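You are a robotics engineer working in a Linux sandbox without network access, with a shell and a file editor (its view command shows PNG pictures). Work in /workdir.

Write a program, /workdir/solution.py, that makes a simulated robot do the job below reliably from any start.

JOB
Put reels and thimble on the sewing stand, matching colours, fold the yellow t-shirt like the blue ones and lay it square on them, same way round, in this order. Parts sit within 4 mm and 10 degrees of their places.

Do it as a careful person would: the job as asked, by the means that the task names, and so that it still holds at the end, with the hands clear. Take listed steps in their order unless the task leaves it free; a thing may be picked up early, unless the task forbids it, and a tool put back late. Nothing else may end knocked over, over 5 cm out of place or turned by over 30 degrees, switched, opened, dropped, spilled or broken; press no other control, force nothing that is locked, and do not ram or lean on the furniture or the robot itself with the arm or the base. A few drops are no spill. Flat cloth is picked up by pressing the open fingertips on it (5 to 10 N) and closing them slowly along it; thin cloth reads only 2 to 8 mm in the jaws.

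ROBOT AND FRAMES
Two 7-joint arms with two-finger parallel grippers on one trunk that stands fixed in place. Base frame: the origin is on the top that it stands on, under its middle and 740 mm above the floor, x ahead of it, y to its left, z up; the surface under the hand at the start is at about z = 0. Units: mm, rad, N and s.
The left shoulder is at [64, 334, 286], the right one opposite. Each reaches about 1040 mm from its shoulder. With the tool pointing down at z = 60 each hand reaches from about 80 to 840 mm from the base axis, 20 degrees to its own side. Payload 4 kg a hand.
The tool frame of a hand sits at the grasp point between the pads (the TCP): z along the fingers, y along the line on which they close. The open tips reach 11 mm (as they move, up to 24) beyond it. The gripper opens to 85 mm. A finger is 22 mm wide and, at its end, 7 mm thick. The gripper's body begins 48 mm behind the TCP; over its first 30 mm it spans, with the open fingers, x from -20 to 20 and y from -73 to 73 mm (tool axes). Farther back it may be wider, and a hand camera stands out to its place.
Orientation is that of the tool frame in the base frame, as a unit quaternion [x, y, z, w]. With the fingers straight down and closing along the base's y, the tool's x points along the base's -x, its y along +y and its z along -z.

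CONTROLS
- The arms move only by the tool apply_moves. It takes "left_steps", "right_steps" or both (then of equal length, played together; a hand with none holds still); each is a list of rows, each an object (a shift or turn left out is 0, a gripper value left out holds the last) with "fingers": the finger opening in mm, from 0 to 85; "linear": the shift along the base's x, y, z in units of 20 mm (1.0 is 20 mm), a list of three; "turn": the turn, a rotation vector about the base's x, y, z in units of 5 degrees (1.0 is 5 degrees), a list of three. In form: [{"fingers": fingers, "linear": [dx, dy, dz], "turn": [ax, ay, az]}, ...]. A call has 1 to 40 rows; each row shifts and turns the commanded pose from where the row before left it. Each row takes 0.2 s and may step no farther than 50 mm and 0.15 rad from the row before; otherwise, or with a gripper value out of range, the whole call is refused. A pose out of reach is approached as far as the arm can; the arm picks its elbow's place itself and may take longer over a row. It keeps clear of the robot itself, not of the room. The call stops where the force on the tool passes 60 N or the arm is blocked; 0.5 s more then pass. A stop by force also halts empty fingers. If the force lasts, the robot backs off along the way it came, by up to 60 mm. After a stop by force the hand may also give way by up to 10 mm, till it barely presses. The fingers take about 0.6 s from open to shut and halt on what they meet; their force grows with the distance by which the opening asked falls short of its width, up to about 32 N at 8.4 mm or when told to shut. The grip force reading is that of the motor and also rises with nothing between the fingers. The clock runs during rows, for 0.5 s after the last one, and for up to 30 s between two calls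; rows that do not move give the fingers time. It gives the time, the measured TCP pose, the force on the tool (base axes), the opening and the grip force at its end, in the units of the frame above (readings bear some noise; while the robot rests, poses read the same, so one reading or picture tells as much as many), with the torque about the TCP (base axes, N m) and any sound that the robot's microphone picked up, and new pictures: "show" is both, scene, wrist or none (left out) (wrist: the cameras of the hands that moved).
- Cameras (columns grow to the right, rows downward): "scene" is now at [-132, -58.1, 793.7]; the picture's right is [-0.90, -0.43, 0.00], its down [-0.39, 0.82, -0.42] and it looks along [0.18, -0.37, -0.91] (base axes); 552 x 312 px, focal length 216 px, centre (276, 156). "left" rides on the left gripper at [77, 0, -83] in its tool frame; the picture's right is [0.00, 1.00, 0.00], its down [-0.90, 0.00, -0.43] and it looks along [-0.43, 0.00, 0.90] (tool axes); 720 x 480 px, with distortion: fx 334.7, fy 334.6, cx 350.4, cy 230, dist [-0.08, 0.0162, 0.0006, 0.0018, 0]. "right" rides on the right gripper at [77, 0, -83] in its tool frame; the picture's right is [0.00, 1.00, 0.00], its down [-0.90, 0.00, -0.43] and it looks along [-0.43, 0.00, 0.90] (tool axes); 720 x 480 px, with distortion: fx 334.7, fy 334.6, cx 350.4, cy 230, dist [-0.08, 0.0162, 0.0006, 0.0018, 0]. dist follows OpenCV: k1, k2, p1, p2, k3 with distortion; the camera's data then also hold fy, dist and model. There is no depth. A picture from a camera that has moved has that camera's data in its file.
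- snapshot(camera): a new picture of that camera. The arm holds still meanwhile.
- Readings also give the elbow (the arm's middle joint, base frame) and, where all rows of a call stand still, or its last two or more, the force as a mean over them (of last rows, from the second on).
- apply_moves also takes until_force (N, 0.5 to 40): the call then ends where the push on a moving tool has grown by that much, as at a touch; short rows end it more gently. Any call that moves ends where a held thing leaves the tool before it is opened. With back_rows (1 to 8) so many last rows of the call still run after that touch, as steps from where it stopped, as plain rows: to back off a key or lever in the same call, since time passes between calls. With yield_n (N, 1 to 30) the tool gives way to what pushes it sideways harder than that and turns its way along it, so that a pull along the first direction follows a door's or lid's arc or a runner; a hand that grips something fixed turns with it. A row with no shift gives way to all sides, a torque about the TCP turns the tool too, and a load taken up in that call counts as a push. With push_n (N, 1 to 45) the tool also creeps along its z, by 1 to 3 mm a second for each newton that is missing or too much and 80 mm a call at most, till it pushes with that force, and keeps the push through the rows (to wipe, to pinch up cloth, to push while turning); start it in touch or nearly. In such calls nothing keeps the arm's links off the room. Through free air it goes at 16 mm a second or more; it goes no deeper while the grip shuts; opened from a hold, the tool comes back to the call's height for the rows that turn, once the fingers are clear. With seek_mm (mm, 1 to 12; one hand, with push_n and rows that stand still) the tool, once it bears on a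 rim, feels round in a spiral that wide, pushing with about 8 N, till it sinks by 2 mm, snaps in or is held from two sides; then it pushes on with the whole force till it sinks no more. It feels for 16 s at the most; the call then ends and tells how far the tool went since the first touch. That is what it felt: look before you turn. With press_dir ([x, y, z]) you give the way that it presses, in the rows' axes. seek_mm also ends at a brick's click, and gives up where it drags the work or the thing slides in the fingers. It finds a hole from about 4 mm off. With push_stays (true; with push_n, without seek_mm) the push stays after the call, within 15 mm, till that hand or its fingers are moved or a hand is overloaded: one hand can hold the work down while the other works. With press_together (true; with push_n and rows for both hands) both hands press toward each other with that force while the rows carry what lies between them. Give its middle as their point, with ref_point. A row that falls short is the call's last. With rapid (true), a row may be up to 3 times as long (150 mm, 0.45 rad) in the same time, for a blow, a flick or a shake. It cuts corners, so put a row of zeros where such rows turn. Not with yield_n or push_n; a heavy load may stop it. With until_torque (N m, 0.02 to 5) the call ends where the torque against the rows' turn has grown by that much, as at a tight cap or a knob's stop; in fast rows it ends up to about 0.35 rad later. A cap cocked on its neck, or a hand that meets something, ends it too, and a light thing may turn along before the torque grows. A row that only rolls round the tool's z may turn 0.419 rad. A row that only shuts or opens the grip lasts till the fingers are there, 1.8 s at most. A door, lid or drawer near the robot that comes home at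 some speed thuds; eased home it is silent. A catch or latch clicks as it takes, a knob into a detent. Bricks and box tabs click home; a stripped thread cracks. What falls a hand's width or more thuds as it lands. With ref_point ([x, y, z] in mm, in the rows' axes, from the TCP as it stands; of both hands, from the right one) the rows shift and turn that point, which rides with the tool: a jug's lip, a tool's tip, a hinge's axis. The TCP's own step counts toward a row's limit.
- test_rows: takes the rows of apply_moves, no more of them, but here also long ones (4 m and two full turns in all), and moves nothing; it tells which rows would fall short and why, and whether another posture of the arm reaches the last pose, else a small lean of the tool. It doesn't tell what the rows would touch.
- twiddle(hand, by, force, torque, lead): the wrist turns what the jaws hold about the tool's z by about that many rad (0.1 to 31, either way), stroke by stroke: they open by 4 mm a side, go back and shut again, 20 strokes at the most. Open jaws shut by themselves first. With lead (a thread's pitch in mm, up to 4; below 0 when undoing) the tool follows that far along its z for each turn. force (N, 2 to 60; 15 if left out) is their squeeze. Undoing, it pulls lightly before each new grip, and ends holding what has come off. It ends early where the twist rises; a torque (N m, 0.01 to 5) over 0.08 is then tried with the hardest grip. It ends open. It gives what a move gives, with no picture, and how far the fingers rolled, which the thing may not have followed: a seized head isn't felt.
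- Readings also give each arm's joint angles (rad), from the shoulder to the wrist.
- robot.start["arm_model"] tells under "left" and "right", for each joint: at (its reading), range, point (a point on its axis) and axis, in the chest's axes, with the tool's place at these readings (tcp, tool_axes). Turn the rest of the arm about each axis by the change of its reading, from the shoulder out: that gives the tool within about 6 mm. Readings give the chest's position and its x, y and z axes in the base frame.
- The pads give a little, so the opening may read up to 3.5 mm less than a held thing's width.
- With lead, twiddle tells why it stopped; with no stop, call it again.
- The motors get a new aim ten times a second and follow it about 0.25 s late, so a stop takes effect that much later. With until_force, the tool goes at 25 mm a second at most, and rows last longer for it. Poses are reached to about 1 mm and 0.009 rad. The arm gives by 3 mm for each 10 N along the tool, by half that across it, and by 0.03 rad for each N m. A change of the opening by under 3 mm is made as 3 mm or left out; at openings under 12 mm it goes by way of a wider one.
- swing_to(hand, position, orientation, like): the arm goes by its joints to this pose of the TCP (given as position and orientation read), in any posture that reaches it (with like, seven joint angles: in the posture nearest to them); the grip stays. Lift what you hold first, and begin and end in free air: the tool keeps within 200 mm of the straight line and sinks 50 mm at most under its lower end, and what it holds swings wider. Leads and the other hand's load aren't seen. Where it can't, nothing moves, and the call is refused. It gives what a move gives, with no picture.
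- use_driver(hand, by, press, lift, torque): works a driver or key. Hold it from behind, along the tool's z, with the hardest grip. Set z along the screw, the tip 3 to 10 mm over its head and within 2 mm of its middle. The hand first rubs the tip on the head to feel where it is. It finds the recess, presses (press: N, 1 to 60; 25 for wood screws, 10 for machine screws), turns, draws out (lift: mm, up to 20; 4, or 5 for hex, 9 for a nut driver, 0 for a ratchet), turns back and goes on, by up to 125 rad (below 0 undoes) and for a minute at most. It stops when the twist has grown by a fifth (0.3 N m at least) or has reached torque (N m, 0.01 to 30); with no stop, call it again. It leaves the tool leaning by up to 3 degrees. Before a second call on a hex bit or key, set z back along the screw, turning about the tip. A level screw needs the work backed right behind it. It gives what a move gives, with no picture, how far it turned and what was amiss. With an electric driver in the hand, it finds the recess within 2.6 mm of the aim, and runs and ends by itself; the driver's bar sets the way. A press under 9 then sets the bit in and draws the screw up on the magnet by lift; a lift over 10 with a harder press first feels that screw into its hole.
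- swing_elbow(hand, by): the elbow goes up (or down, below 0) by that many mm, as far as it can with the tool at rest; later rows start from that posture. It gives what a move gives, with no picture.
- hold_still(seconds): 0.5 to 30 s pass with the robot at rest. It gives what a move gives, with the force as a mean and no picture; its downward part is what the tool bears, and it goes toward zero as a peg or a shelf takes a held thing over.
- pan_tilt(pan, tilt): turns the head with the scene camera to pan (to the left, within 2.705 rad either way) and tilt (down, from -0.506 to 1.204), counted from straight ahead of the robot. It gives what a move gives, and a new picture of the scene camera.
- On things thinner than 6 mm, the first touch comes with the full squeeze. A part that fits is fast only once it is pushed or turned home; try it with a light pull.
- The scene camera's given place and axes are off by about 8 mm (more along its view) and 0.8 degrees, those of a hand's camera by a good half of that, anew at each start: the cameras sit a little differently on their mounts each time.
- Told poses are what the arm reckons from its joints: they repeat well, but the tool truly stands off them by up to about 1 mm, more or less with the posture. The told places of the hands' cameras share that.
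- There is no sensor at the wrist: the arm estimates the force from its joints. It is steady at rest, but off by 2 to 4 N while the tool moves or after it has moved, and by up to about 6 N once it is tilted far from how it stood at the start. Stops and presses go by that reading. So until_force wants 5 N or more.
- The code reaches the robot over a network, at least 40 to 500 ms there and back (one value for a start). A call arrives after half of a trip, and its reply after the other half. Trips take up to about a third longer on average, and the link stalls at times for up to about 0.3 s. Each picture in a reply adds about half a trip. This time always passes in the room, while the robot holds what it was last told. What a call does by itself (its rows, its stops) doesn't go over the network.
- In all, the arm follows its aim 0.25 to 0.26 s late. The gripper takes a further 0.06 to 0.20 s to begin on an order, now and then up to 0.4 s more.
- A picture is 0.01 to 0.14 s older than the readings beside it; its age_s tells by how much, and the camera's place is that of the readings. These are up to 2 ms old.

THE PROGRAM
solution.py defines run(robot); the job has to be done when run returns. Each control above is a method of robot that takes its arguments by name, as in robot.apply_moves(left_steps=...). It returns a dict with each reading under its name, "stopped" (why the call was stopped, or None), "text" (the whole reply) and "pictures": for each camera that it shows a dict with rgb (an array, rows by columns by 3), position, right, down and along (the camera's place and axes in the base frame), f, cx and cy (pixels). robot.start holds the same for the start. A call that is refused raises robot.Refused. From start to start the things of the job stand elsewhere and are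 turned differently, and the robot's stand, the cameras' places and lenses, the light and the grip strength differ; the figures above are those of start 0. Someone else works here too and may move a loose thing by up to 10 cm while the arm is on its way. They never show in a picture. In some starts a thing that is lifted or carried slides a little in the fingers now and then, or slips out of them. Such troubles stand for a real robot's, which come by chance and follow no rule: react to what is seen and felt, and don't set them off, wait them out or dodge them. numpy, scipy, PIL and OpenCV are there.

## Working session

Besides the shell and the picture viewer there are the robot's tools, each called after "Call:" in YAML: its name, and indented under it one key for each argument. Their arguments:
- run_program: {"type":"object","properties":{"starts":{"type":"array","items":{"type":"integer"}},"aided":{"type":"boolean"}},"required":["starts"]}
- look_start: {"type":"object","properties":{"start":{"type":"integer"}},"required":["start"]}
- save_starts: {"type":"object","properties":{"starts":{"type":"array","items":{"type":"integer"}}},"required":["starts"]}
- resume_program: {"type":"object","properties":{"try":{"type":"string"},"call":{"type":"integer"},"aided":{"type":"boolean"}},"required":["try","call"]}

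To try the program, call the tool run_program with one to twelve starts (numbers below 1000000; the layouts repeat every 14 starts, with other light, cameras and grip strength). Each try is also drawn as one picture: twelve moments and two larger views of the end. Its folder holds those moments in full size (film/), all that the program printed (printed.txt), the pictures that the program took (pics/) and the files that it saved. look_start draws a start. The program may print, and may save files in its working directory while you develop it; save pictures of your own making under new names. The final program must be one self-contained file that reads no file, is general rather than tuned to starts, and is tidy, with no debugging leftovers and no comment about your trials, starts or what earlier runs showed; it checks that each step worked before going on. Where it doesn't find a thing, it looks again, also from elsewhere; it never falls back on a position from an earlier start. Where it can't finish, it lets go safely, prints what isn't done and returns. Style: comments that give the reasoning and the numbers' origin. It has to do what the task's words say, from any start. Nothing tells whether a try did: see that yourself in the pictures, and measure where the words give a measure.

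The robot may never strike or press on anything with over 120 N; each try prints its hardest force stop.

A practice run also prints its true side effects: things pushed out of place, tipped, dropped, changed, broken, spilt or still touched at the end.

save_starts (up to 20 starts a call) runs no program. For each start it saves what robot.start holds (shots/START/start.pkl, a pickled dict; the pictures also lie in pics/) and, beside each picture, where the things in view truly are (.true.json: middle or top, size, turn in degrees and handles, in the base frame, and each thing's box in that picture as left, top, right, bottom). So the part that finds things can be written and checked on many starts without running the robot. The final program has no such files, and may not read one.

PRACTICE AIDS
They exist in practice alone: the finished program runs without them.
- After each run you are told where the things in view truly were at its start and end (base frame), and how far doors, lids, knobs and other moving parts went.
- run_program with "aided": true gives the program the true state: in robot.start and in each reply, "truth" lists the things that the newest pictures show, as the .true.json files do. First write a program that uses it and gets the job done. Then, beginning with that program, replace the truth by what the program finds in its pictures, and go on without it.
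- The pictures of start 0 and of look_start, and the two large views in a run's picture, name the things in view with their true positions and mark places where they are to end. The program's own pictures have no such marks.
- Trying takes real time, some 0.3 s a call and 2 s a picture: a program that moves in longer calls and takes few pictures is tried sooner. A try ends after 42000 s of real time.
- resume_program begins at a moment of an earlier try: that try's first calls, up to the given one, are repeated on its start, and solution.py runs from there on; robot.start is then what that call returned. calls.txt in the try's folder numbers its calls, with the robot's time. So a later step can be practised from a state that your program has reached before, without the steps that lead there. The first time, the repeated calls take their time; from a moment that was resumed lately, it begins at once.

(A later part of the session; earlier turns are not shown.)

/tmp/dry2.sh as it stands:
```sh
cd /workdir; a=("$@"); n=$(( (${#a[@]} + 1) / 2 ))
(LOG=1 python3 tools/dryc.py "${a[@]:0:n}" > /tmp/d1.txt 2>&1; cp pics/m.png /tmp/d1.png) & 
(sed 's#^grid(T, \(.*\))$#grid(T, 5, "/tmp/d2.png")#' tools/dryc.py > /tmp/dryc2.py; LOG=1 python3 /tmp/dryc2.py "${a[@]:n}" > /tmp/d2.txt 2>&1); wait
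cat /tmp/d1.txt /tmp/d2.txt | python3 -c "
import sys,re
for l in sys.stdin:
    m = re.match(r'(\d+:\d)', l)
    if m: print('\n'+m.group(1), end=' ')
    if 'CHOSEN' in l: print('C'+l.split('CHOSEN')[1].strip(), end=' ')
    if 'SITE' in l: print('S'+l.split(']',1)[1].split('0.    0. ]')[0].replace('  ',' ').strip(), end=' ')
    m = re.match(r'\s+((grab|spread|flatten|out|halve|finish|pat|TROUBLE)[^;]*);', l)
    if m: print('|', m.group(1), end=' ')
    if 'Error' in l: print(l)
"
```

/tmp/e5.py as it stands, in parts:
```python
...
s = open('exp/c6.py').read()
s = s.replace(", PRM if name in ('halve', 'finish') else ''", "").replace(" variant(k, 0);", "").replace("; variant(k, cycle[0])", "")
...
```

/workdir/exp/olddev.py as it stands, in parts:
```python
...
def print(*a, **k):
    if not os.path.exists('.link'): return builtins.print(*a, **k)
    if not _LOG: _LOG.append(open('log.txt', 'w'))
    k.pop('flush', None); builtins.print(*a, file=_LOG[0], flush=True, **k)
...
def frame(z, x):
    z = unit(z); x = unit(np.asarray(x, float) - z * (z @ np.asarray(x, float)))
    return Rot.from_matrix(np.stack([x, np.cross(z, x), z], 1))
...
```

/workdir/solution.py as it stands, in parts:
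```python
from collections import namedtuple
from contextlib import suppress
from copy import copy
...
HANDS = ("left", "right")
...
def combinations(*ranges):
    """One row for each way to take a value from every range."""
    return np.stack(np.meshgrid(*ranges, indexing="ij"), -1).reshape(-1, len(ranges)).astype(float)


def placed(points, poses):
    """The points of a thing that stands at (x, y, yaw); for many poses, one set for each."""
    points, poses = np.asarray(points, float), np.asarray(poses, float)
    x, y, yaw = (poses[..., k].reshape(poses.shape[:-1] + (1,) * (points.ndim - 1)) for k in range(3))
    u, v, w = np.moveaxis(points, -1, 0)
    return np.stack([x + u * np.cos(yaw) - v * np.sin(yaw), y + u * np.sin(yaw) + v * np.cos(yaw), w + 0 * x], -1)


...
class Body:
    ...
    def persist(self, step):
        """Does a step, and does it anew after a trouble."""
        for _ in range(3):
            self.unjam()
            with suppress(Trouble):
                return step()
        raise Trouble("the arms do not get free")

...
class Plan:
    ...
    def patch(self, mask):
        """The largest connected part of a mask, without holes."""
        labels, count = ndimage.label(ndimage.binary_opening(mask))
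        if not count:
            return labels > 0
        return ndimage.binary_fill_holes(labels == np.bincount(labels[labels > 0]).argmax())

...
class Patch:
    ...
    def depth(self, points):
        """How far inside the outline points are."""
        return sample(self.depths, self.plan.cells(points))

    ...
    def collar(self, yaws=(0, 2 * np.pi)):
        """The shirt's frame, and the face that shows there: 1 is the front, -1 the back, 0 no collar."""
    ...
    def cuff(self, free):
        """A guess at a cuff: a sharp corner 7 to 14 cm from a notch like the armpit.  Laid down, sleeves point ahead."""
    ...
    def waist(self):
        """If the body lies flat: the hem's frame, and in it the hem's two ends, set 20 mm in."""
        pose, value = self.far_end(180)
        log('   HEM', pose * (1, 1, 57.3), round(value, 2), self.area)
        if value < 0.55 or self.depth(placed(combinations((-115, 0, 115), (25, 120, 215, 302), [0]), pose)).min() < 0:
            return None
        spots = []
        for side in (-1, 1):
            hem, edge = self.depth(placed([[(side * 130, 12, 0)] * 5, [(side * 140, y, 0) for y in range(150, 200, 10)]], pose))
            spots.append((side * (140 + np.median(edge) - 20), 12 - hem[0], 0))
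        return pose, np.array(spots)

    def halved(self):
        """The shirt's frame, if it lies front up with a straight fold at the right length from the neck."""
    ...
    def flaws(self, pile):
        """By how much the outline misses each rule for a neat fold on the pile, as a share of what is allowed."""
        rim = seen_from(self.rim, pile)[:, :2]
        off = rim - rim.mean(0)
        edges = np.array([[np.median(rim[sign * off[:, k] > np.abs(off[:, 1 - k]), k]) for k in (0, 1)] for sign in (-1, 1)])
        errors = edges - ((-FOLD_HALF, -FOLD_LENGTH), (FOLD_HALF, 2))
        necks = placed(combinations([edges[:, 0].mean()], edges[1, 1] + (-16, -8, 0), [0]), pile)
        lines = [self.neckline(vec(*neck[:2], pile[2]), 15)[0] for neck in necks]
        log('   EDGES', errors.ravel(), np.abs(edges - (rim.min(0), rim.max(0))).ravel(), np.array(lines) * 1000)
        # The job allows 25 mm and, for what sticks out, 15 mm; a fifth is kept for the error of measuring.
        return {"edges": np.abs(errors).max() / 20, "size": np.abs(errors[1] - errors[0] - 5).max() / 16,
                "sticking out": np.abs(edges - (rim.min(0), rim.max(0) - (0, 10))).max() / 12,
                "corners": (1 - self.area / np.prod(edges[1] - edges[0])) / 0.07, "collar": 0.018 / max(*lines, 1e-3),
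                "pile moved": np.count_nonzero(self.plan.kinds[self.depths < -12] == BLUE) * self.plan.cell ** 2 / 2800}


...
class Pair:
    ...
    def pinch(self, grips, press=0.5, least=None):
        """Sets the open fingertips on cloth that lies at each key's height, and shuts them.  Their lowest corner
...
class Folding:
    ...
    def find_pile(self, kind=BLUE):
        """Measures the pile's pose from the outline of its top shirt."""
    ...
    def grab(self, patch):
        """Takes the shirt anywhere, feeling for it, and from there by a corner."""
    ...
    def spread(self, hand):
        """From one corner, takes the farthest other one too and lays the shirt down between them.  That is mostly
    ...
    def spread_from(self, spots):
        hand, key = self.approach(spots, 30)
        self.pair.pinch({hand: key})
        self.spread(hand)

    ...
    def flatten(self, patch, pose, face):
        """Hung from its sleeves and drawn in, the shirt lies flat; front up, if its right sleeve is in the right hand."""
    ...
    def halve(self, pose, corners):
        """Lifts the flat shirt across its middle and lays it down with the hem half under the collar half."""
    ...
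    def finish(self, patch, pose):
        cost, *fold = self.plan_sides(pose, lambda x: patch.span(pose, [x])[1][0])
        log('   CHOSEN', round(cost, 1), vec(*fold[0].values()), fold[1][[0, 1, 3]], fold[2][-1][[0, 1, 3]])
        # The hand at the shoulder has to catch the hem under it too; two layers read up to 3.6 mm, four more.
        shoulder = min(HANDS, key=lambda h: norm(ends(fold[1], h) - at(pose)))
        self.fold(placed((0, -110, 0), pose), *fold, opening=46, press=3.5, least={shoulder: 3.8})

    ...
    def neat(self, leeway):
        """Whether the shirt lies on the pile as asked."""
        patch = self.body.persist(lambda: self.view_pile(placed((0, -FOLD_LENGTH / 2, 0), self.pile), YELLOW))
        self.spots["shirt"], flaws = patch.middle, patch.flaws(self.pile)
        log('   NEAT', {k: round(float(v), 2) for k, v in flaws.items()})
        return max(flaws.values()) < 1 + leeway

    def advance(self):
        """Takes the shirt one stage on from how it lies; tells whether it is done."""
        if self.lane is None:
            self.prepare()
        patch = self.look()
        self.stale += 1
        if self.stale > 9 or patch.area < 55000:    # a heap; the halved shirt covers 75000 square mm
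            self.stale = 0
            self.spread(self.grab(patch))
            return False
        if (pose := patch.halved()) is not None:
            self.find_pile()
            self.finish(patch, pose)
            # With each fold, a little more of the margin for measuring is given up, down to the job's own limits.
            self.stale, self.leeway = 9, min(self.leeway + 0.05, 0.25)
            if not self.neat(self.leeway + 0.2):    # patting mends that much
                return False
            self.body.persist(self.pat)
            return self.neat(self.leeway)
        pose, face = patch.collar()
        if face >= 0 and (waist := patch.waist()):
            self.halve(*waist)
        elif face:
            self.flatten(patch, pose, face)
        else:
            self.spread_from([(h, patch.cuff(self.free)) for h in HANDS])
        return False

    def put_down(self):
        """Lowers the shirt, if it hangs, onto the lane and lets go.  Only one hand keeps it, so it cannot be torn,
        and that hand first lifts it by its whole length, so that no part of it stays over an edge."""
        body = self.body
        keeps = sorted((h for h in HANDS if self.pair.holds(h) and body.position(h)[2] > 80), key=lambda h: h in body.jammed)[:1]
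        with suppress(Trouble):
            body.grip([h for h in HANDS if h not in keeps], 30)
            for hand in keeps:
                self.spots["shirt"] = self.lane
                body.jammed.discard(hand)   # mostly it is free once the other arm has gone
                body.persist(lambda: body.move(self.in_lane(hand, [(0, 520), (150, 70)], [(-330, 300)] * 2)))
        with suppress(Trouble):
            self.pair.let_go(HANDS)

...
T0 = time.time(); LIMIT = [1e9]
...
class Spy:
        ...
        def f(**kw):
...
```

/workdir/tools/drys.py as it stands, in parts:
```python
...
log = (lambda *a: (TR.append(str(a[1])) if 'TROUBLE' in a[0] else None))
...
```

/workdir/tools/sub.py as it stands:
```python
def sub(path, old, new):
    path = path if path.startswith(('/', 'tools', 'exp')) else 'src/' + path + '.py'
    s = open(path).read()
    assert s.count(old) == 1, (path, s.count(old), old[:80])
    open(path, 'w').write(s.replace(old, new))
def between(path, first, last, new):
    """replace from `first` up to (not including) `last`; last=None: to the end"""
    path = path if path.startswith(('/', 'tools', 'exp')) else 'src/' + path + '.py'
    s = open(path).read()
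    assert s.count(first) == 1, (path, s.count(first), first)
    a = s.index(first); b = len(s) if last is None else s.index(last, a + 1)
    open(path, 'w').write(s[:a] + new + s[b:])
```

```bash
cd /workdir && sed -n 1,38p src/d_find.py; sed -n 74,300p src/d_find.py
```

```text
# ---------------------------------------------------------------- finding things

def share(views, points, allowed):
    """Which share of each set of points has an allowed kind, over the pictures that show them."""
    hits = seen = 0
    for view in views:
        kind = view.shows(view.project(points))
        hits, seen = hits + (kind & allowed > 0), seen + (kind > 0)
    return ((hits + 0.004) / (seen + 0.01)).mean(-1)  # a hidden point counts 0.4


def edge_strength(view, curves, in_hand=False):
    """Mean contrast across the edges of each trial; `curves` is trials by edges by points by 3."""
    uv = view.project(curves)
    across = unit(np.gradient(uv, axis=-2))[..., ::-1] * (-1.2, 1.2)
    step = norm(sample(view.colour, uv + across) - sample(view.colour, uv - across))
    return np.where(view.shows(uv) | in_hand, step / (step + 0.4), 0.15).mean((-1, -2))


CLEAR_EDGES = 0.34  # between a part that is there (0.38 and more) and chance edges (0.3 at most)


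def peaks(poses, scores, least, apart):
    """The best poses that score enough and lie apart."""
    found = []
    for k in np.argsort(-scores)[:np.count_nonzero(scores > least)]:
        if all(norm(poses[k, :2] - pose[:2]) > apart for pose in found):
            found.append(poses[k])
    return found


def nearest_views(views, point, count=1):
    """The pictures that show most of a spot's surroundings, from nearest."""
    return sorted(views, key=lambda v: norm(v.eye - point) / v.focal[0] / share([v], point + ring(20), ANY) ** 3)[:count]



def on_leaflet(*spots):
    """The leaflet is an A3 sheet that leans back by 27 degrees; spots count from the middle of its foot."""
    return np.array([(along, 0.45 * up, 0.89 * up) for along, up in spots])


LEAFLET_PICTURES = on_leaflet((-135, 50), (-98, 30), (-60, 50), (65, 68), (100, 35), (135, 68), (-160, 172), (-110, 172))
LEAFLET_PAPER = on_leaflet((-185, 40), (-175, 110), (-15, 30), (20, 30), (0, 110), (175, 30), (180, 110),
                           (-175, 235), (-67, 225), (68, 225), (100, 283))
LEAFLET_BULK = np.vstack([on_leaflet((-215, 0), (215, 0), (-215, 305), (215, 305)), [(-215, 195, 0), (215, 195, 0)]])


def find_leaflet(views, table):
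    """Where the leaflet stands, from its dark pictures on blank paper, or None."""
    def score(poses):
        return (share(views, placed(LEAFLET_PICTURES, poses), BROWN | DARK | RED | GREEN)
                * share(views, placed(LEAFLET_PAPER, poses), GREY)
                * (table.inside(placed(LEAFLET_BULK, poses)).min(-1) > -60))

    poses = table.spots(28, np.arange(0, 6.28, 0.2))
    facing = norm(placed(-Y, poses) - table.middle) < norm(placed(Y, poses) - table.middle)
    poses = poses[facing]
    fits = [climb(score, pose, (30, 30, 0.2)) for pose in poses[np.argsort(-score(poses))[:8]]]
    pose, value = max(fits, key=lambda fit: fit[1])
    return pose if value > 0.5 else None


PILE_HEIGHT = 42.0                                  # two folded shirts
THREADS = {"red": RED, "green": GREEN, "blue": BLUE, "white": GREY}
DECK, PIN_TOP, POST_TOP = 16.0, 53.0, 62.0          # heights on the stand
STAND_RADIUS, SEAT_RADIUS = 63.6, 18.0
SEATS = ring(43.0, DECK, 4)
STAND_EDGES = np.concatenate([SEATS[:, None] + ring(SEAT_RADIUS, 0, 24), ring(STAND_RADIUS, DECK, 48).reshape(2, 24, 3)])

Stand = namedtuple("Stand", "middle seats")


def find_stand(views, table, near=None):
    """The stand's middle and its seats by colour, or None."""
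    deck = np.vstack([ring(20, DECK, 8), ring(59, DECK, 16)])
    poses = table.spots(7, near=near)
    scores = (share(views, placed(deck, poses), BROWN | WOOD)
              - share(views, placed(ring(82, 6, 16), poses), BROWN | WOOD))
    if scores.max() < 0.35:
        return None
    pose = poses[scores.argmax()]
    view, = nearest_views(views, at(pose))
    poses = pose + combinations(np.arange(-12, 13, 3), np.arange(-12, 13, 3), np.arange(0, 1.57, 0.07))
    inside, around = ((SEATS[:, None] + ring(SEAT_RADIUS + d)).reshape(-1, 3) for d in (-2.5, 2.5))
    scores = share([view], placed(around, poses), BROWN | WOOD) - share([view], placed(inside, poses), BROWN | WOOD)
    pose = climb(lambda p: edge_strength(view, placed(STAND_EDGES, p)), poses[scores.argmax()], (2.5, 2.5, 0.05))[0]
    seats = placed(SEATS, pose)
    fits = np.array([share([view], seats[:, None] + ring(SEAT_RADIUS - 2.5, 0, 24), k) for k in THREADS.values()])
    order = linear_sum_assignment(-fits)[1]
    if np.sort(fits[range(4), order])[1] < 0.2:  # reels hide half of a seat; three colours settle the fourth
        return None
    return Stand(at(pose, DECK), dict(zip(THREADS, seats[order])))


def stand_again(view, stand):
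    """The stand as a close picture shows it, partly hidden by the hand, or None if it has left its place."""
    seats = np.array(list(stand.seats.values())) - at(stand.middle)
    edges = placed(STAND_EDGES, (0, 0, bearing(seats[0])))
    pose = climb(lambda p: edge_strength(view, placed(edges, p)), at(stand.middle), (3, 3, 0.03))[0]
    inside, around = (view.shows(view.project(placed(ring(STAND_RADIUS + d, z, 48), pose)))
                      for d, z in ((-1.5, DECK), (10, DECK / 2)))
    rim = [np.count_nonzero(kind & (BROWN | WOOD)) / (np.count_nonzero(kind) + 1) for kind in (inside, around)]
    if rim[0] - rim[1] < 0.4:
        return None
    return Stand(at(pose, DECK), dict(zip(stand.seats, placed(seats, pose))))


REEL_RADIUS, REEL_HEIGHT, THREAD_RADIUS, HOLE_RADIUS = 14.1, 38.0, 12.0, 3.1
THIMBLE_RADIUS, THIMBLE_HEIGHT, ROUNDING = 9.6, 23.0, 4.3

# A reel, named by its colour, or the thimble; the thimble's axis points to its dome.
Part = namedtuple("Part", "name centre axis")


def size(name):
    """Width and height of a part."""
    return (2 * THIMBLE_RADIUS, THIMBLE_HEIGHT) if name == "thimble" else (2 * REEL_RADIUS, REEL_HEIGHT)


def extent(part, direction):
    return size(part.name)[int(abs(part.axis @ direction) > 0.7)]


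def facing(view, centres, axes):
    """For each pose of a round part: the direction to its front as the camera sees it, to its side, and its axis."""
    side = unit(np.cross(axes, view.eye - centres))
    return np.stack([np.cross(side, axes), side, axes + 0 * side], -2)


def part_edges(view, name, centres, axes, sweep=1.45):
    """The edges that a part shows in each of several like poses, `sweep` rad to either side of its front."""
    look = np.mean((unit(view.eye - centres) * axes).sum(1))
    half = np.array([toward(a) for a in np.linspace(-sweep, sweep, 14)])
    if name == "thimble":
        # The top is a flat ring with a rounded shoulder; its outline is the ring's, grown by the rounding.
        outward = np.outer(half[:, 0], (-look, 0, np.sqrt(1 - look ** 2))) + np.outer(half[:, 1], Y)
        top, foot = (THIMBLE_HEIGHT / 2 - ROUNDING) * UP, -THIMBLE_HEIGHT / 2 * UP
        edges = [top + (THIMBLE_RADIUS - ROUNDING) * unit(outward * (1, 1, 0)) + ROUNDING * outward,
                 foot + np.sign(look) * THIMBLE_RADIUS * half]
        edges += [s * THIMBLE_RADIUS * Y + np.linspace(foot, top, 14) for s in (1, -1)]
    else:
        end = np.sign(look) * REEL_HEIGHT / 2 * UP
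        edges = [s * r * half + end for s in (1, -1) for r in (REEL_RADIUS, HOLE_RADIUS)]
        edges += [REEL_RADIUS * half - end, REEL_RADIUS * half + 0.84 * end, THREAD_RADIUS * half - 0.84 * end]
        edges += [s * THREAD_RADIUS * Y + np.linspace(-0.5 * end, 0.2 * end, 14) for s in (1, -1)]
    edges = edges if sweep > 1 else edges[:-2]
    return centres[:, None, None] + np.array(edges) @ facing(view, centres, axes)[:, None]


def thread_colour(view, part):
    """The colour of a reel's thread, or None where the flange hides too much of it."""
    look = part.axis @ unit(view.eye - part.centre)
    front = np.array([THREAD_RADIUS * toward(a) + z * UP for a in (-0.5, 0, 0.5) for z in (-9, -5, -1, 3)])
    points = part.centre + front @ facing(view, part.centre, np.sign(look) * part.axis)
    shares = {name: share([view], points, kind | DARK * (kind == GREY)) for name, kind in THREADS.items()}
    shares["white"] -= 0.35  # shade and blur make any thread look greyer than it is
    name = max(shares, key=shares.get)
    return name if shares[name] > 0.4 and abs(look) < 0.94 else None


def in_cloth(view, point):
    """Brass has the shirt's colour, but the thimble's patch is under 600 square mm."""
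    labels = ndimage.label(view.kinds == YELLOW)[0]
    label = sample(np.float32(labels), np.round(view.project(point + ring(4)))).max()
    return np.count_nonzero(labels == label) * (norm(view.eye - point) / view.focal[0]) ** 2 > 1800


def part_again(view, part):
    """The part where a picture shows it, within some 8 mm of where it was, or None."""
    centre, strength = climb(lambda c: edge_strength(view, part_edges(view, part.name, c, part.axis[None])),
                             part.centre, (5, 5, 0))
    return part._replace(centre=centre) if strength > CLEAR_EDGES else None


def upright_parts(views, table, near=None):
    """The reels and the thimble that stand on the top."""
    poses, found = table.spots(4, near=near), []
    for name, kind, z, inner, outer, height in (("reel", WOOD | BROWN, REEL_HEIGHT, 9, 20, REEL_HEIGHT),
                                                ("thimble", YELLOW, 12, 5, 24, THIMBLE_HEIGHT)):
        likely = poses[share(views, placed([(inner, 0, z)], poses), kind) > 0.45]
        scores = (share(views, placed(ring(inner, z), likely), kind)
                  - 1.3 * share(views, placed(ring(outer, z, 16), likely), kind | WOOD))
        for pose in peaks(likely, scores, 0.45, 24):
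            for view in nearest_views(views, at(pose, z), 2):
                part = part_again(view, Part(name, at(pose, height / 2), UP))
                if part and (name == "reel" or not in_cloth(view, part.centre)):
                    found.append(part._replace(name=thread_colour(view, part) or name) if name == "reel" else part)
                    break
    return found


def part_colours(view, name, centres, axis):
    """How well the colours at and around each of these places fit a part with this axis."""
    width, height = size(name)
    look = np.mean(unit(view.eye - centres) @ axis)
    front = np.array([toward(a) for a in (-0.9, -0.3, 0.3, 0.9)])

    def found(points, kind):
        return share([view], centres[:, None] + np.vstack(points) @ facing(view, centres, np.sign(look) * axis), kind)

    beside = [(0, side * (width / 2 + 5), z * height) for side in (1, -1) for z in (-0.45, 0, 0.45)]
    if name == "thimble":
        return found([6 * front + z * UP for z in (-8, 0, 8)], YELLOW) * (1 - found(beside, YELLOW))
    thread = found([THREAD_RADIUS * front + z * UP for z in (-10, -3, 4)], THREADS[name] | DARK * (name == "white"))
    flanges = found([13 * front + z * UP for z in (-17.5, 17.5)] + [ring(9, height / 2, 8)], WOOD)
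    return thread * flanges * (1 - found(beside, WOOD))


def likely_poses(views, table, stand, name, near=None):
    """Poses (x, y, z, yaw, pitch) in which a part may have come to rest, and how well the colours fit each."""
    width, height = size(name)
    trials, scores = [np.zeros((0, 5))], [np.zeros(0)]
    for floor in (0, DECK, 25, PILE_HEIGHT):
        spots = table.spots(3.5, near=near, radius=250) + (floor + width / 2) * UP
        on_stand = norm(spots[:, :2] - stand.middle[:2]) < STAND_RADIUS
        spots = spots[(on_stand == (floor == DECK)) & (table.inside(spots) > 0)]
        if len(spots):
            kind = YELLOW if name == "thimble" else WOOD
            about = spots[:, None] + ring(0.4 * height, 0, 20)
            spots = spots[np.any([view.shows(view.project(about)) & kind for view in views], (0, 2))]
        # The template depends on the direction of view, so it is made anew for each square of 100 mm.
        squares = np.unique(spots // 100, axis=0, return_inverse=True)[1].ravel()
        for centres in (spots[squares == k] for k in np.unique(squares)):
            best = nearest_views(views, centres.mean(0), 2)
            for yaw, pitch in [(0, np.pi / 2)] + [(yaw, 0) for yaw in np.arange(12) * np.pi / 12]:
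                middles = centres + (pitch > 0) * (height - width) / 2 * UP
                trials.append(np.column_stack([middles, np.tile((yaw, pitch), (len(middles), 1))]))
                scores.append(np.mean([part_colours(v, name, middles, pointing(yaw, pitch)) for v in best], 0))
    return np.vstack(trials), np.hstack(scores)


def stray_part(views, table, stand, name, near):
    """A part in any pose on the top, the stand or the shirts, from close pictures of two sides; or None."""
    def edges(poses):
        axes = pointing(poses[:, 3], poses[:, 4])
        return np.mean([edge_strength(v, part_edges(v, name, poses[:, :3], axes)) for v in views], 0)

    poses, scores = likely_poses(views, table, stand, name, near)
    best, most = None, 0.33
    for peak in peaks(poses, scores, 0.15, 20)[:5]:
        about = np.flatnonzero(norm(poses[:, :2] - peak[:2]) < 12)
        about = about[np.argsort(-scores[about])]
        for k in about[np.sort(np.unique(poses[about, 2:], axis=0, return_index=True)[1])][:26]:
            if scores[k] > 0.6 * scores[about[0]]:
                pose, strength = climb(edges, poses[k], (3, 3, 3 * (poses[k, 2] > 36), 0.13 * (poses[k, 4] == 0), 0))
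                part = Part(name, pose[:3], pointing(*pose[3:]))
                if strength > most and (not in_cloth(views[0], part.centre) if name == "thimble"
                                        else name in [thread_colour(v, part) for v in views]):
                    best, most = part, strength
    return best
```

```bash
cd /workdir && cat src/f_parts.py; cat tools/mk.sh tools/final.sh
```

```text
# ---------------------------------------------------------------- reels and thimble

LEANS = (0, -0.2, 0.2, -0.35, 0.4, 0.55, 0.7)   # close to its own foot an arm can only come in leaning
# A quarter turn that starts at this lean keeps both camera and wrist 30 mm over the top.
TIPPING_LEAN = -0.6
CARRY = POST_TOP + 22               # height of a carried part's foot; it may slide 20 mm in the fingers


def grip_reach(height, lean):
    """How far beyond the TCP a part's middle sits when the 22 mm wide fingertips stay 2.5 mm over its foot."""
    return finger_reach(25) - (height / 2 - 2.5 - 11 * np.sin(abs(lean))) / np.cos(lean)


def best_yaw(body, hand, centre, lean, reach, fingers):
    """The cost of the easiest way round to hold a round part at a place, and that grip."""
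    keys = [Key(centre, leaning(yaw, lean), fingers, EXACT, reach) for yaw in YAWS]
    return cheapest((grip_cost(body, hand, key), key) for key in keys)


def held_pose(view, R, part):
    """Where a part sits in the fingers, which let it slide and swing only in their own plane."""
    def poses(trials):
        return (part.centre + trials[:, :1] * R[:, 0] + trials[:, 1:2] * R[:, 2],
                Rot.from_rotvec(trials[:, 2:] * R[:, 1]).apply(part.axis))

    def score(trials):
        doubt = 0.012 if part.name == "thimble" else 0.002  # the gleam on brass has edges of its own
        return (edge_strength(view, part_edges(view, part.name, *poses(trials), 0.9), True)
                - doubt * np.minimum(norm(trials * (1, 1, 30)), 12))

    trials = combinations(np.arange(-8, 8.1, 0.7), np.arange(-4, 18.1, 0.7), np.arange(-0.36, 0.37, 0.06))
    best = climb(score, trials[score(trials).argmax()], (1, 1, 0.07))[0]
    return Part(part.name, *(a[0] for a in poses(best[None])))


class Sewing:
    """Puts each reel on the pin of its colour, then the thimble on the post."""

    def __init__(self, scene, views):
        self.scene, self.body, self.table = scene, scene.body, scene.table
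        self.stand = find_stand(views, self.table)
        self.glimpsed = [p.centre for p in upright_parts(views, self.table)]
        self.parts, self.lost = {}, {}
        self.hand = self.origin = self.width = None

    # ---- knowing where things are

    def name_parts(self):
        """The survey shows the reels from above and to 1 cm; their threads need a closer look from aside."""
        def off_stand(point):
            return norm(at(point - self.stand.middle)) > STAND_RADIUS + 8

        while self.glimpsed:
            spot = self.glimpsed.pop()
            if off_stand(spot) and all(norm(p.centre - spot) > 18 for p in self.parts.values()):
                found = upright_parts([self.scene.look_at(spot, 0.5, 290)], self.table, spot)
                self.parts.update((p.name, p) for p in found if p.name != "reel" and off_stand(p.centre))

    def note_room(self, wanted=None):
        things = [(*p.centre[:2], size(p.name)[0] / 2, size(p.name)[1]) for p in self.parts.values() if p.name != wanted]
        things += [(*seat[:2], REEL_RADIUS, DECK + REEL_HEIGHT) for seat in self.stand.seats.values()]
        things += [(*self.stand.middle[:2], r, z) for r, z in ((STAND_RADIUS, DECK), (THIMBLE_RADIUS, POST_TOP + 5))]
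        self.body.room.things["sewing"] = things

    def goal(self, name):
        """The middle of a part in its place; the thimble hangs on the post 6 mm under the post's top."""
        if name == "thimble":
            return at(self.stand.middle, POST_TOP - 6)
        return self.stand.seats[name] + REEL_HEIGHT / 2 * UP

    def missing(self, variant):
        """Finds the stand anew and gives the parts that are not in their places on it."""
        self.stand = self.stand or find_stand(self.scene.survey(variant), self.table)
        if self.stand:
            view = self.scene.look_at(self.stand.middle, 0.22, 260)
            self.stand = find_stand([view], self.table, self.stand.middle) or stand_again(view, self.stand)
        if not self.stand:
            raise Trouble("the stand is not to be seen")
        self.note_room()
        names = []
        for name in (*THREADS, "thimble"):
            part = part_again(view, Part(name, self.goal(name), UP))
            top, kind = (ring(6, 9), YELLOW) if name == "thimble" else (ring(9, REEL_HEIGHT / 2), WOOD | BROWN)
            if not part or norm(part.centre - self.goal(name)) > 4 or share([view], part.centre + top, kind) < 0.7:
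                names.append(name)
        return names

    def search(self, name, variant):
        """Finds a part anew in whatever pose it lies: about where it was lost, else anywhere on the top."""
        def spots():
            if name in self.lost:
                yield self.lost.pop(name)
            yield from peaks(*likely_poses(self.scene.survey(variant), self.table, self.stand, name), 0.12, 150)[:3]

        for spot in spots():
            for _ in range(2):  # far off the middle of the pictures the pose is too rough
                views = [self.scene.look_at(at(spot, 15), 0.5, 280)]
                views.append(self.scene.look_at(at(spot, 15), 0.5, 280, bearing(views[0].eye - spot[:3]) + vec(2, -2)))
                part = stray_part(views, self.table, self.stand, name, spot)
                if not part or norm(part.centre[:2] - spot[:2]) < 90:
                    break
                spot = part.centre
            if part:
                return self.way_round(part) if name == "thimble" else part
        raise Trouble(f"the {name} part is not to be seen")

    def way_round(self, thimble):
        """Points the thimble's axis to its dome: the other end shows its dark inside."""
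        def light(end):
            spot = thimble.centre + THIMBLE_HEIGHT / 2 * end
            view = self.scene.look_at(spot, 0.2, 200) if end[2] > 0.7 else self.scene.look_at(spot, 0.75, 220, [bearing(end)])
            disc = spot + np.vstack([ring(2), ring(5)]) @ facing(view, spot, end)
            return np.median(sample(view.colour, view.project(disc))[:, 2])

        # From above, the dome is at least as bright as the top, and the inside half as bright at most.
        other = np.log(0.7) if thimble.axis[2] > 0.7 else light(-thimble.axis)
        return thimble._replace(axis=thimble.axis * np.sign(light(thimble.axis) - other))

    # ---- handling

    def holding(self):
        return abs(self.body.opening(self.hand) + 2 - self.width) < 4  # the pads give by about 2 mm

    def pick(self, part, take):
        """Takes a part up after a last look from just above; gives it as it sits in the tool frame."""
        body, hand = self.body, self.hand
        view = self.scene.look_from(hand, take._replace(p=take.p + 70 * UP), take._replace(p=take.p + 45 * UP))
        seen = part_again(view, part)
        if not seen or (part.name in THREADS and thread_colour(view, seen) not in (None, part.name)):
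            raise Trouble(f"the {part.name} part is not where it was")
        way = seen.centre - body.position(hand, take.reach)
        body.shift({hand: at(way)})
        body.shift({hand: way[2] * UP}, step=5, until_force=10)
        self.width, R = extent(part, take.R[:, 1]), body.axes(hand)
        if norm(body.position(hand, take.reach) - seen.centre) > 5:
            raise Trouble("the fingers met something on their way down")
        body.grip([hand], self.width - 10)
        if not self.holding():
            raise Trouble(f"the {part.name} part is not in the fingers")
        held = Part(part.name, (seen.centre - body.position(hand)) @ R * (1, 0, 1), part.axis @ R)
        self.origin = Key(body.position(hand), R, take.fingers, EXACT)
        body.shift({hand: (CARRY + extent(part, UP) / 2 - seen.centre[2]) * UP}, step=30)
        return held

    def set_down(self, put):
        body, hand = self.body, self.hand
        over = put._replace(fingers=None)
        body.travel(hand, over._replace(p=put.p + CARRY * UP), over._replace(p=put.p + 22 * UP))
        body.shift({hand: (put.p - body.position(hand, put.reach))[2] * UP}, step=4, until_force=7)
        self.let_go(put.fingers)

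    def let_go(self, opening):
        body, hand = self.body, self.hand
        body.grip([hand], *np.minimum((body.opening(hand) + 5, opening), 85))
        self.origin = None
        body.shift({hand: max(140 - body.position(hand)[2], 1) * UP}, step=25)

    def tip(self, part):
        """Turns a fallen part toward upright by a quarter; from a cramped place it is only moved into the open."""
        body, plans = self.body, []
        for hand in HANDS:
            for quarter, yaw in enumerate(bearing(part.axis) + YAWS[::4]):
                turns = part.axis[2] < -0.7 or quarter == 0 or (quarter == 2 and part.name in THREADS)
                for lean in LEANS + (TIPPING_LEAN,) * int(turns):
                    R = leaning(yaw, lean)
                    take = Key(part.centre, R, extent(part, R[:, 1]) + 14, EXACT, grip_reach(extent(part, UP), lean))
                    plans.append((grip_cost(body, hand, take) + (lean != TIPPING_LEAN) * (1 + abs(lean)), hand, lean, quarter, take))
        _, self.hand, lean, quarter, take = cheapest(plans)
        spot = self.scene.open_spot(self.hand, part.centre)
        if lean == TIPPING_LEAN:
            height = sum(size(part.name)) - extent(part, UP)
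            take = take._replace(reach=max(take.reach, grip_reach(height, lean + np.pi / 2)))
            put = best_yaw(body, self.hand, at(spot, height / 2), lean + np.pi / 2, take.reach, take.fingers)[1]
        else:
            put = best_yaw(body, self.hand, at(spot, extent(part, UP) / 2), TIPPING_LEAN, take.reach, take.fingers)[1]
            put = put._replace(R=leaning(bearing(put.R[:, 0]) + quarter * np.pi / 2, lean))
        body.make_way(self.hand, [take, put])
        self.pick(part, take)
        self.set_down(put)

    def seat(self, part):
        """Takes an upright part to its place."""
        body, (width, height), plans = self.body, size(part.name), []
        for lean in LEANS:
            for hand in sorted(HANDS, key=lambda h: norm(body.arm[h].shoulder - self.stand.middle)):
                if not plans or cheapest(plans)[0] > 0.25 + 3 * lean ** 2:
                    cost, take = best_yaw(body, hand, part.centre, lean, grip_reach(height, lean), width + 22)
                    more, put = best_yaw(body, hand, self.goal(part.name), lean, take.reach, width + 12)
                    plans.append((cost + more + 3 * lean ** 2, hand, take, put))
        _, self.hand, take, put = cheapest(plans)
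        body.make_way(self.hand, [take, put])
        held = self.pick(part, take)
        body.travel(self.hand, put._replace(p=at(put.p, CARRY + height / 2), fingers=None))
        for _ in range(4):
            held, home = self.insert(held)
            if home:
                return self.let_go(put.fingers)
            body.shift({self.hand: 15 * UP})
        raise Trouble(f"the {part.name} part does not go onto its place")

    def insert(self, held):
        """One go from just over the place.  Part and stand are measured in one picture, so its errors cancel."""
        body, hand, name = self.body, self.hand, held.name
        view, tcp, R = self.scene.eyes.look(hand), body.position(hand), body.axes(hand)
        (width, height), top = size(name), POST_TOP if name == "thimble" else PIN_TOP
        part = held_pose(view, R, Part(name, tcp + R @ held.centre, R @ held.axis))
        held = Part(name, (part.centre - tcp) @ R, part.axis @ R)
        if not self.holding() or (name in THREADS and thread_colour(view, part) not in (None, name)):
            raise Trouble(f"the fingers do not hold the {name} part")
        view.cover(part.centre + np.vstack([ring(width / 2 + 1, z) for z in (-height / 2, height)]))
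        stand = stand_again(view, self.stand)
        if not stand:
            raise Trouble("the stand is not where it was")
        self.stand, depth = stand, top + height / 2 - self.goal(name)[2]

        def way():
            return self.goal(name) - body.position(hand) - body.axes(hand) @ held.centre

        R = Rot.from_rotvec(np.cross(part.axis, UP)).as_matrix() @ R
        body.move({hand: Key(self.goal(name) + (depth + 5) * UP - R @ held.centre, R, None, EXACT)}, step=15)
        body.shift({hand: at(way())})
        body.shift({hand: (way()[2] - 1) * UP}, step=4, until_force=7)
        log('   DOWN', way())
        if -way()[2] > depth / 2 and self.holding():
            body.play({hand: [{}] * 2}, push_n=9, seek_mm=4, press_dir=[0, 0, -1])
            log('   SEEK', way())
        return held, -way()[2] < depth / 2  # from half way on it can only slide home

    def fetch(self, name, variant):
        """One step for a part: onto the stand if it is upright, else toward upright.  Tells whether it is on."""
        self.note_room(name)
        part = self.parts.pop(name, None) or self.search(name, variant)
        if part.axis[2] > 0.7 and norm(part.centre - self.goal(name)) < 4:
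            return True
        try:
            (self.seat if part.axis[2] > 0.7 else self.tip)(part)
        except Trouble:
            if self.origin and self.holding():
                self.body.unjam()
                self.set_down(self.origin)
            else:
                self.let_go(self.body.opening(self.hand) + 5)
            raise
        finally:
            self.lost[name] = self.body.position(self.hand)
        return part.axis[2] > 0.7

    def run(self, doubt=False):
        """Gives the parts that are not in their places at the end.  In doubt, it first looks which are."""
        names, doubt, checked = [*THREADS, "thimble"], doubt or not self.stand, False
        tries = dict.fromkeys(names, 0)
        for step in range(24):
            try:
                self.body.unjam()
                if doubt:
                    names, doubt, checked = self.missing(step), False, True
                self.name_parts()
                name = next((name for name in names if tries[name] < 7), None)
                if not name and checked:
                    break
                doubt, checked = not name, False
                if name:
                    tries[name] += 1
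                    if self.fetch(name, tries[name]):
                        names.remove(name)
            except Trouble as trouble:
                log('   TROUBLE', trouble)
                doubt = True
        return names
#!/bin/bash
# mk.sh exp files... : development build
cd /workdir; cat src/[a-y]_*.py src/z_dev.py "$@" > solution.py; python3 -m py_compile solution.py && echo built
#!/bin/bash
cd /workdir; cat src/[a-y]_*.py | grep -vE "^\s*(log|PEEK)\(" > ${1:-solution.py}; python3 -m py_compile ${1:-solution.py} && echo built; grep -nE "\blog\(|PEEK|PRM|truth" ${1:-solution.py} | grep -v np.log; wc ${1:-solution.py}
```

```bash
cd /workdir && python3 - <<'EOF'
exec(open('tools/sub.py').read())
sub('a_base', "from collections import namedtuple\n", '''"""Puts four thread reels and a thimble on the sewing stand, then folds the yellow t-shirt onto the blue pile.

Things are found by fitting their known shapes to the colours and edges in pictures; with no depth
to go by, each is taken to rest on the top or on something of known height.  Every step is checked
by the fingers' opening or by a new picture, and one that failed is planned anew from what is seen.
Sizes of things are measured in pictures, those of the robot come from its data sheet.  Plans are
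ranked by costs, in which 1 stands for a hand that has to lean by 1 rad from how it should be.
Units are mm, rad and N, in the robot's base frame.
"""

from collections import namedtuple
''')
sub('g_outline', """        if value < 0.55 or self.depth(placed(combinations((-115""", """        # The shoulders lie flopped over.  With cloth up to 302 mm from the hem, the neck stays beyond the waist's pinch.
        if value < 0.55 or self.depth(placed(combinations((-115""")
sub('g_outline', """a fifth is kept for the error of measuring.
""", """a fifth is kept for the error of measuring.
        # The blue shirts' rounded sides leave their size open by 0 to 10 mm more, which narrows that window to 5 +- 16.
""")
between('i_shirt', "        self.stale += 1\n", "    def put_down(self):", '''        self.stale += 1
        promising = patch.area > 55000 and self.stale < 13  # halved, the shirt covers 75000 square mm; less is a heap
        if promising and (pose := patch.halved()) is not None:
            self.find_pile()
            self.finish(patch, pose)
            # With each fold, a little more of the margin for measuring is given up, down to the job's own limits.
            self.stale, self.leeway = 13, min(self.leeway + 0.05, 0.25)
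            if not self.neat(self.leeway + 0.2):    # patting mends that much
                return False
            self.body.persist(self.pat)
            return self.neat(self.leeway)
        pose, face = patch.collar() if promising else (None, 0)
        if promising and face >= 0 and (waist := patch.waist()):
            self.halve(*waist)
        elif not promising or self.stale > 9:
            self.stale = 0
            self.spread(self.grab(patch))
        elif face:
            self.flatten(patch, pose, face)
        else:
            self.spread_from([(h, patch.cuff(self.free)) for h in HANDS])
        return False

''')
EOF
cat > exp/c8.py <<'EOF'

_run = run
def PEEK(tag): pass
def run(robot):
    LIMIT[0] = SECONDS; last = ['heap']; out = []
    def wrap_(cls, name):
        def deco(g): f = getattr(cls, name); setattr(cls, name, lambda *a, **kw: g(f, *a, **kw))
        return deco
    @wrap_(Eyes, '__init__')
    def _(f, s, *a): globals()['EYES'] = s; f(s, *a)
    @wrap_(Sewing, 'run')
    def _(f, s, **kw): r = f(s, **kw); out.append(r); return r
    for name in ('grab', 'spread', 'flatten', 'halve', 'finish', 'push', 'pat'):
        @wrap_(Folding, name)
        def _(f, *a, name=name, **kw):
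            log('   STAGE', name, round(time.time() - T0)); last[0] = name; out.append(name[:2] + str(round((time.time() - T0) / 60)))
            try: return f(*a, **kw)
            except Trouble as e: last[0] = 'after'; out.append('!' + str(e)[:40]); raise
    @wrap_(Folding, 'look')
    def _(f, s):
        SPY.tag = last[0]; SPY.extra['brink'] = s.brink
        try: return f(s)
        finally: SPY.tag = ''
    @wrap_(Folding, 'neat')
    def _(f, s, leeway):
        SPY.tag = 'end'; SPY.extra['pile'] = s.pile.tolist(); r = f(s, leeway); out.append('NEAT' if r else 'untidy'); SPY.tag = ''; return r
    try: _run(Spy(robot))
    except TimeUp: out.append('TimeUp')
    except Exception: out.append(traceback.format_exc()[-500:])
    finally: print(round(SPY.t), round(time.time() - T0), *out)
SECONDS = 15000
EOF
bash /tmp/dry2.sh 11:0 3:0; python3 tools/drys.py 2>&1 | tail -5 | cut -c1-200; tools/mk.sh exp/c8.py; python3 -m pyflakes solution.py 2>&1 | head
```

```text
11:0 | out 4 | grab 29 S5.6 [ 147.5 -362.5  68.   0.  260.   0.   0. ] | spread 56 C1.2 -0.66 S7.3 [ 162.5 -317.5  25.   0.2 193.   0.   0. ] | flatten 81 C26.3 [-1.6 -1.6] [ 342.5 -167.5    0.5] | halve 100 C5.3 [1.6 1.6] [ 300.8 -283.7   -1.1] [229.7  28.1  -1.5] | finish 147  ARMS 17 16/15 | pat 190 | out 203 
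3:0 | out 5 | grab 31 S4.5 [ 248.5 -366.5  68.   0.5 260.   0.   0. ] | spread 56 C0.1 -0.19 S3.4 [ 233.5 -366.5  25.   0.5 193.   0.   0. ] | flatten 79 C4.5 [-1.6 -1.6] [ 488.5 -321.5    0. ] | halve 97 C5.0 [1.6 1.6] [ 399.  -236.5    1.6] [247.6  56.7   1.5] | finish 154  ARMS 7 11/15  ARMS 18 11/15  ARMS -4 11/15 | pat 183 | out 187 built
python3.13: No module named pyflakes
```

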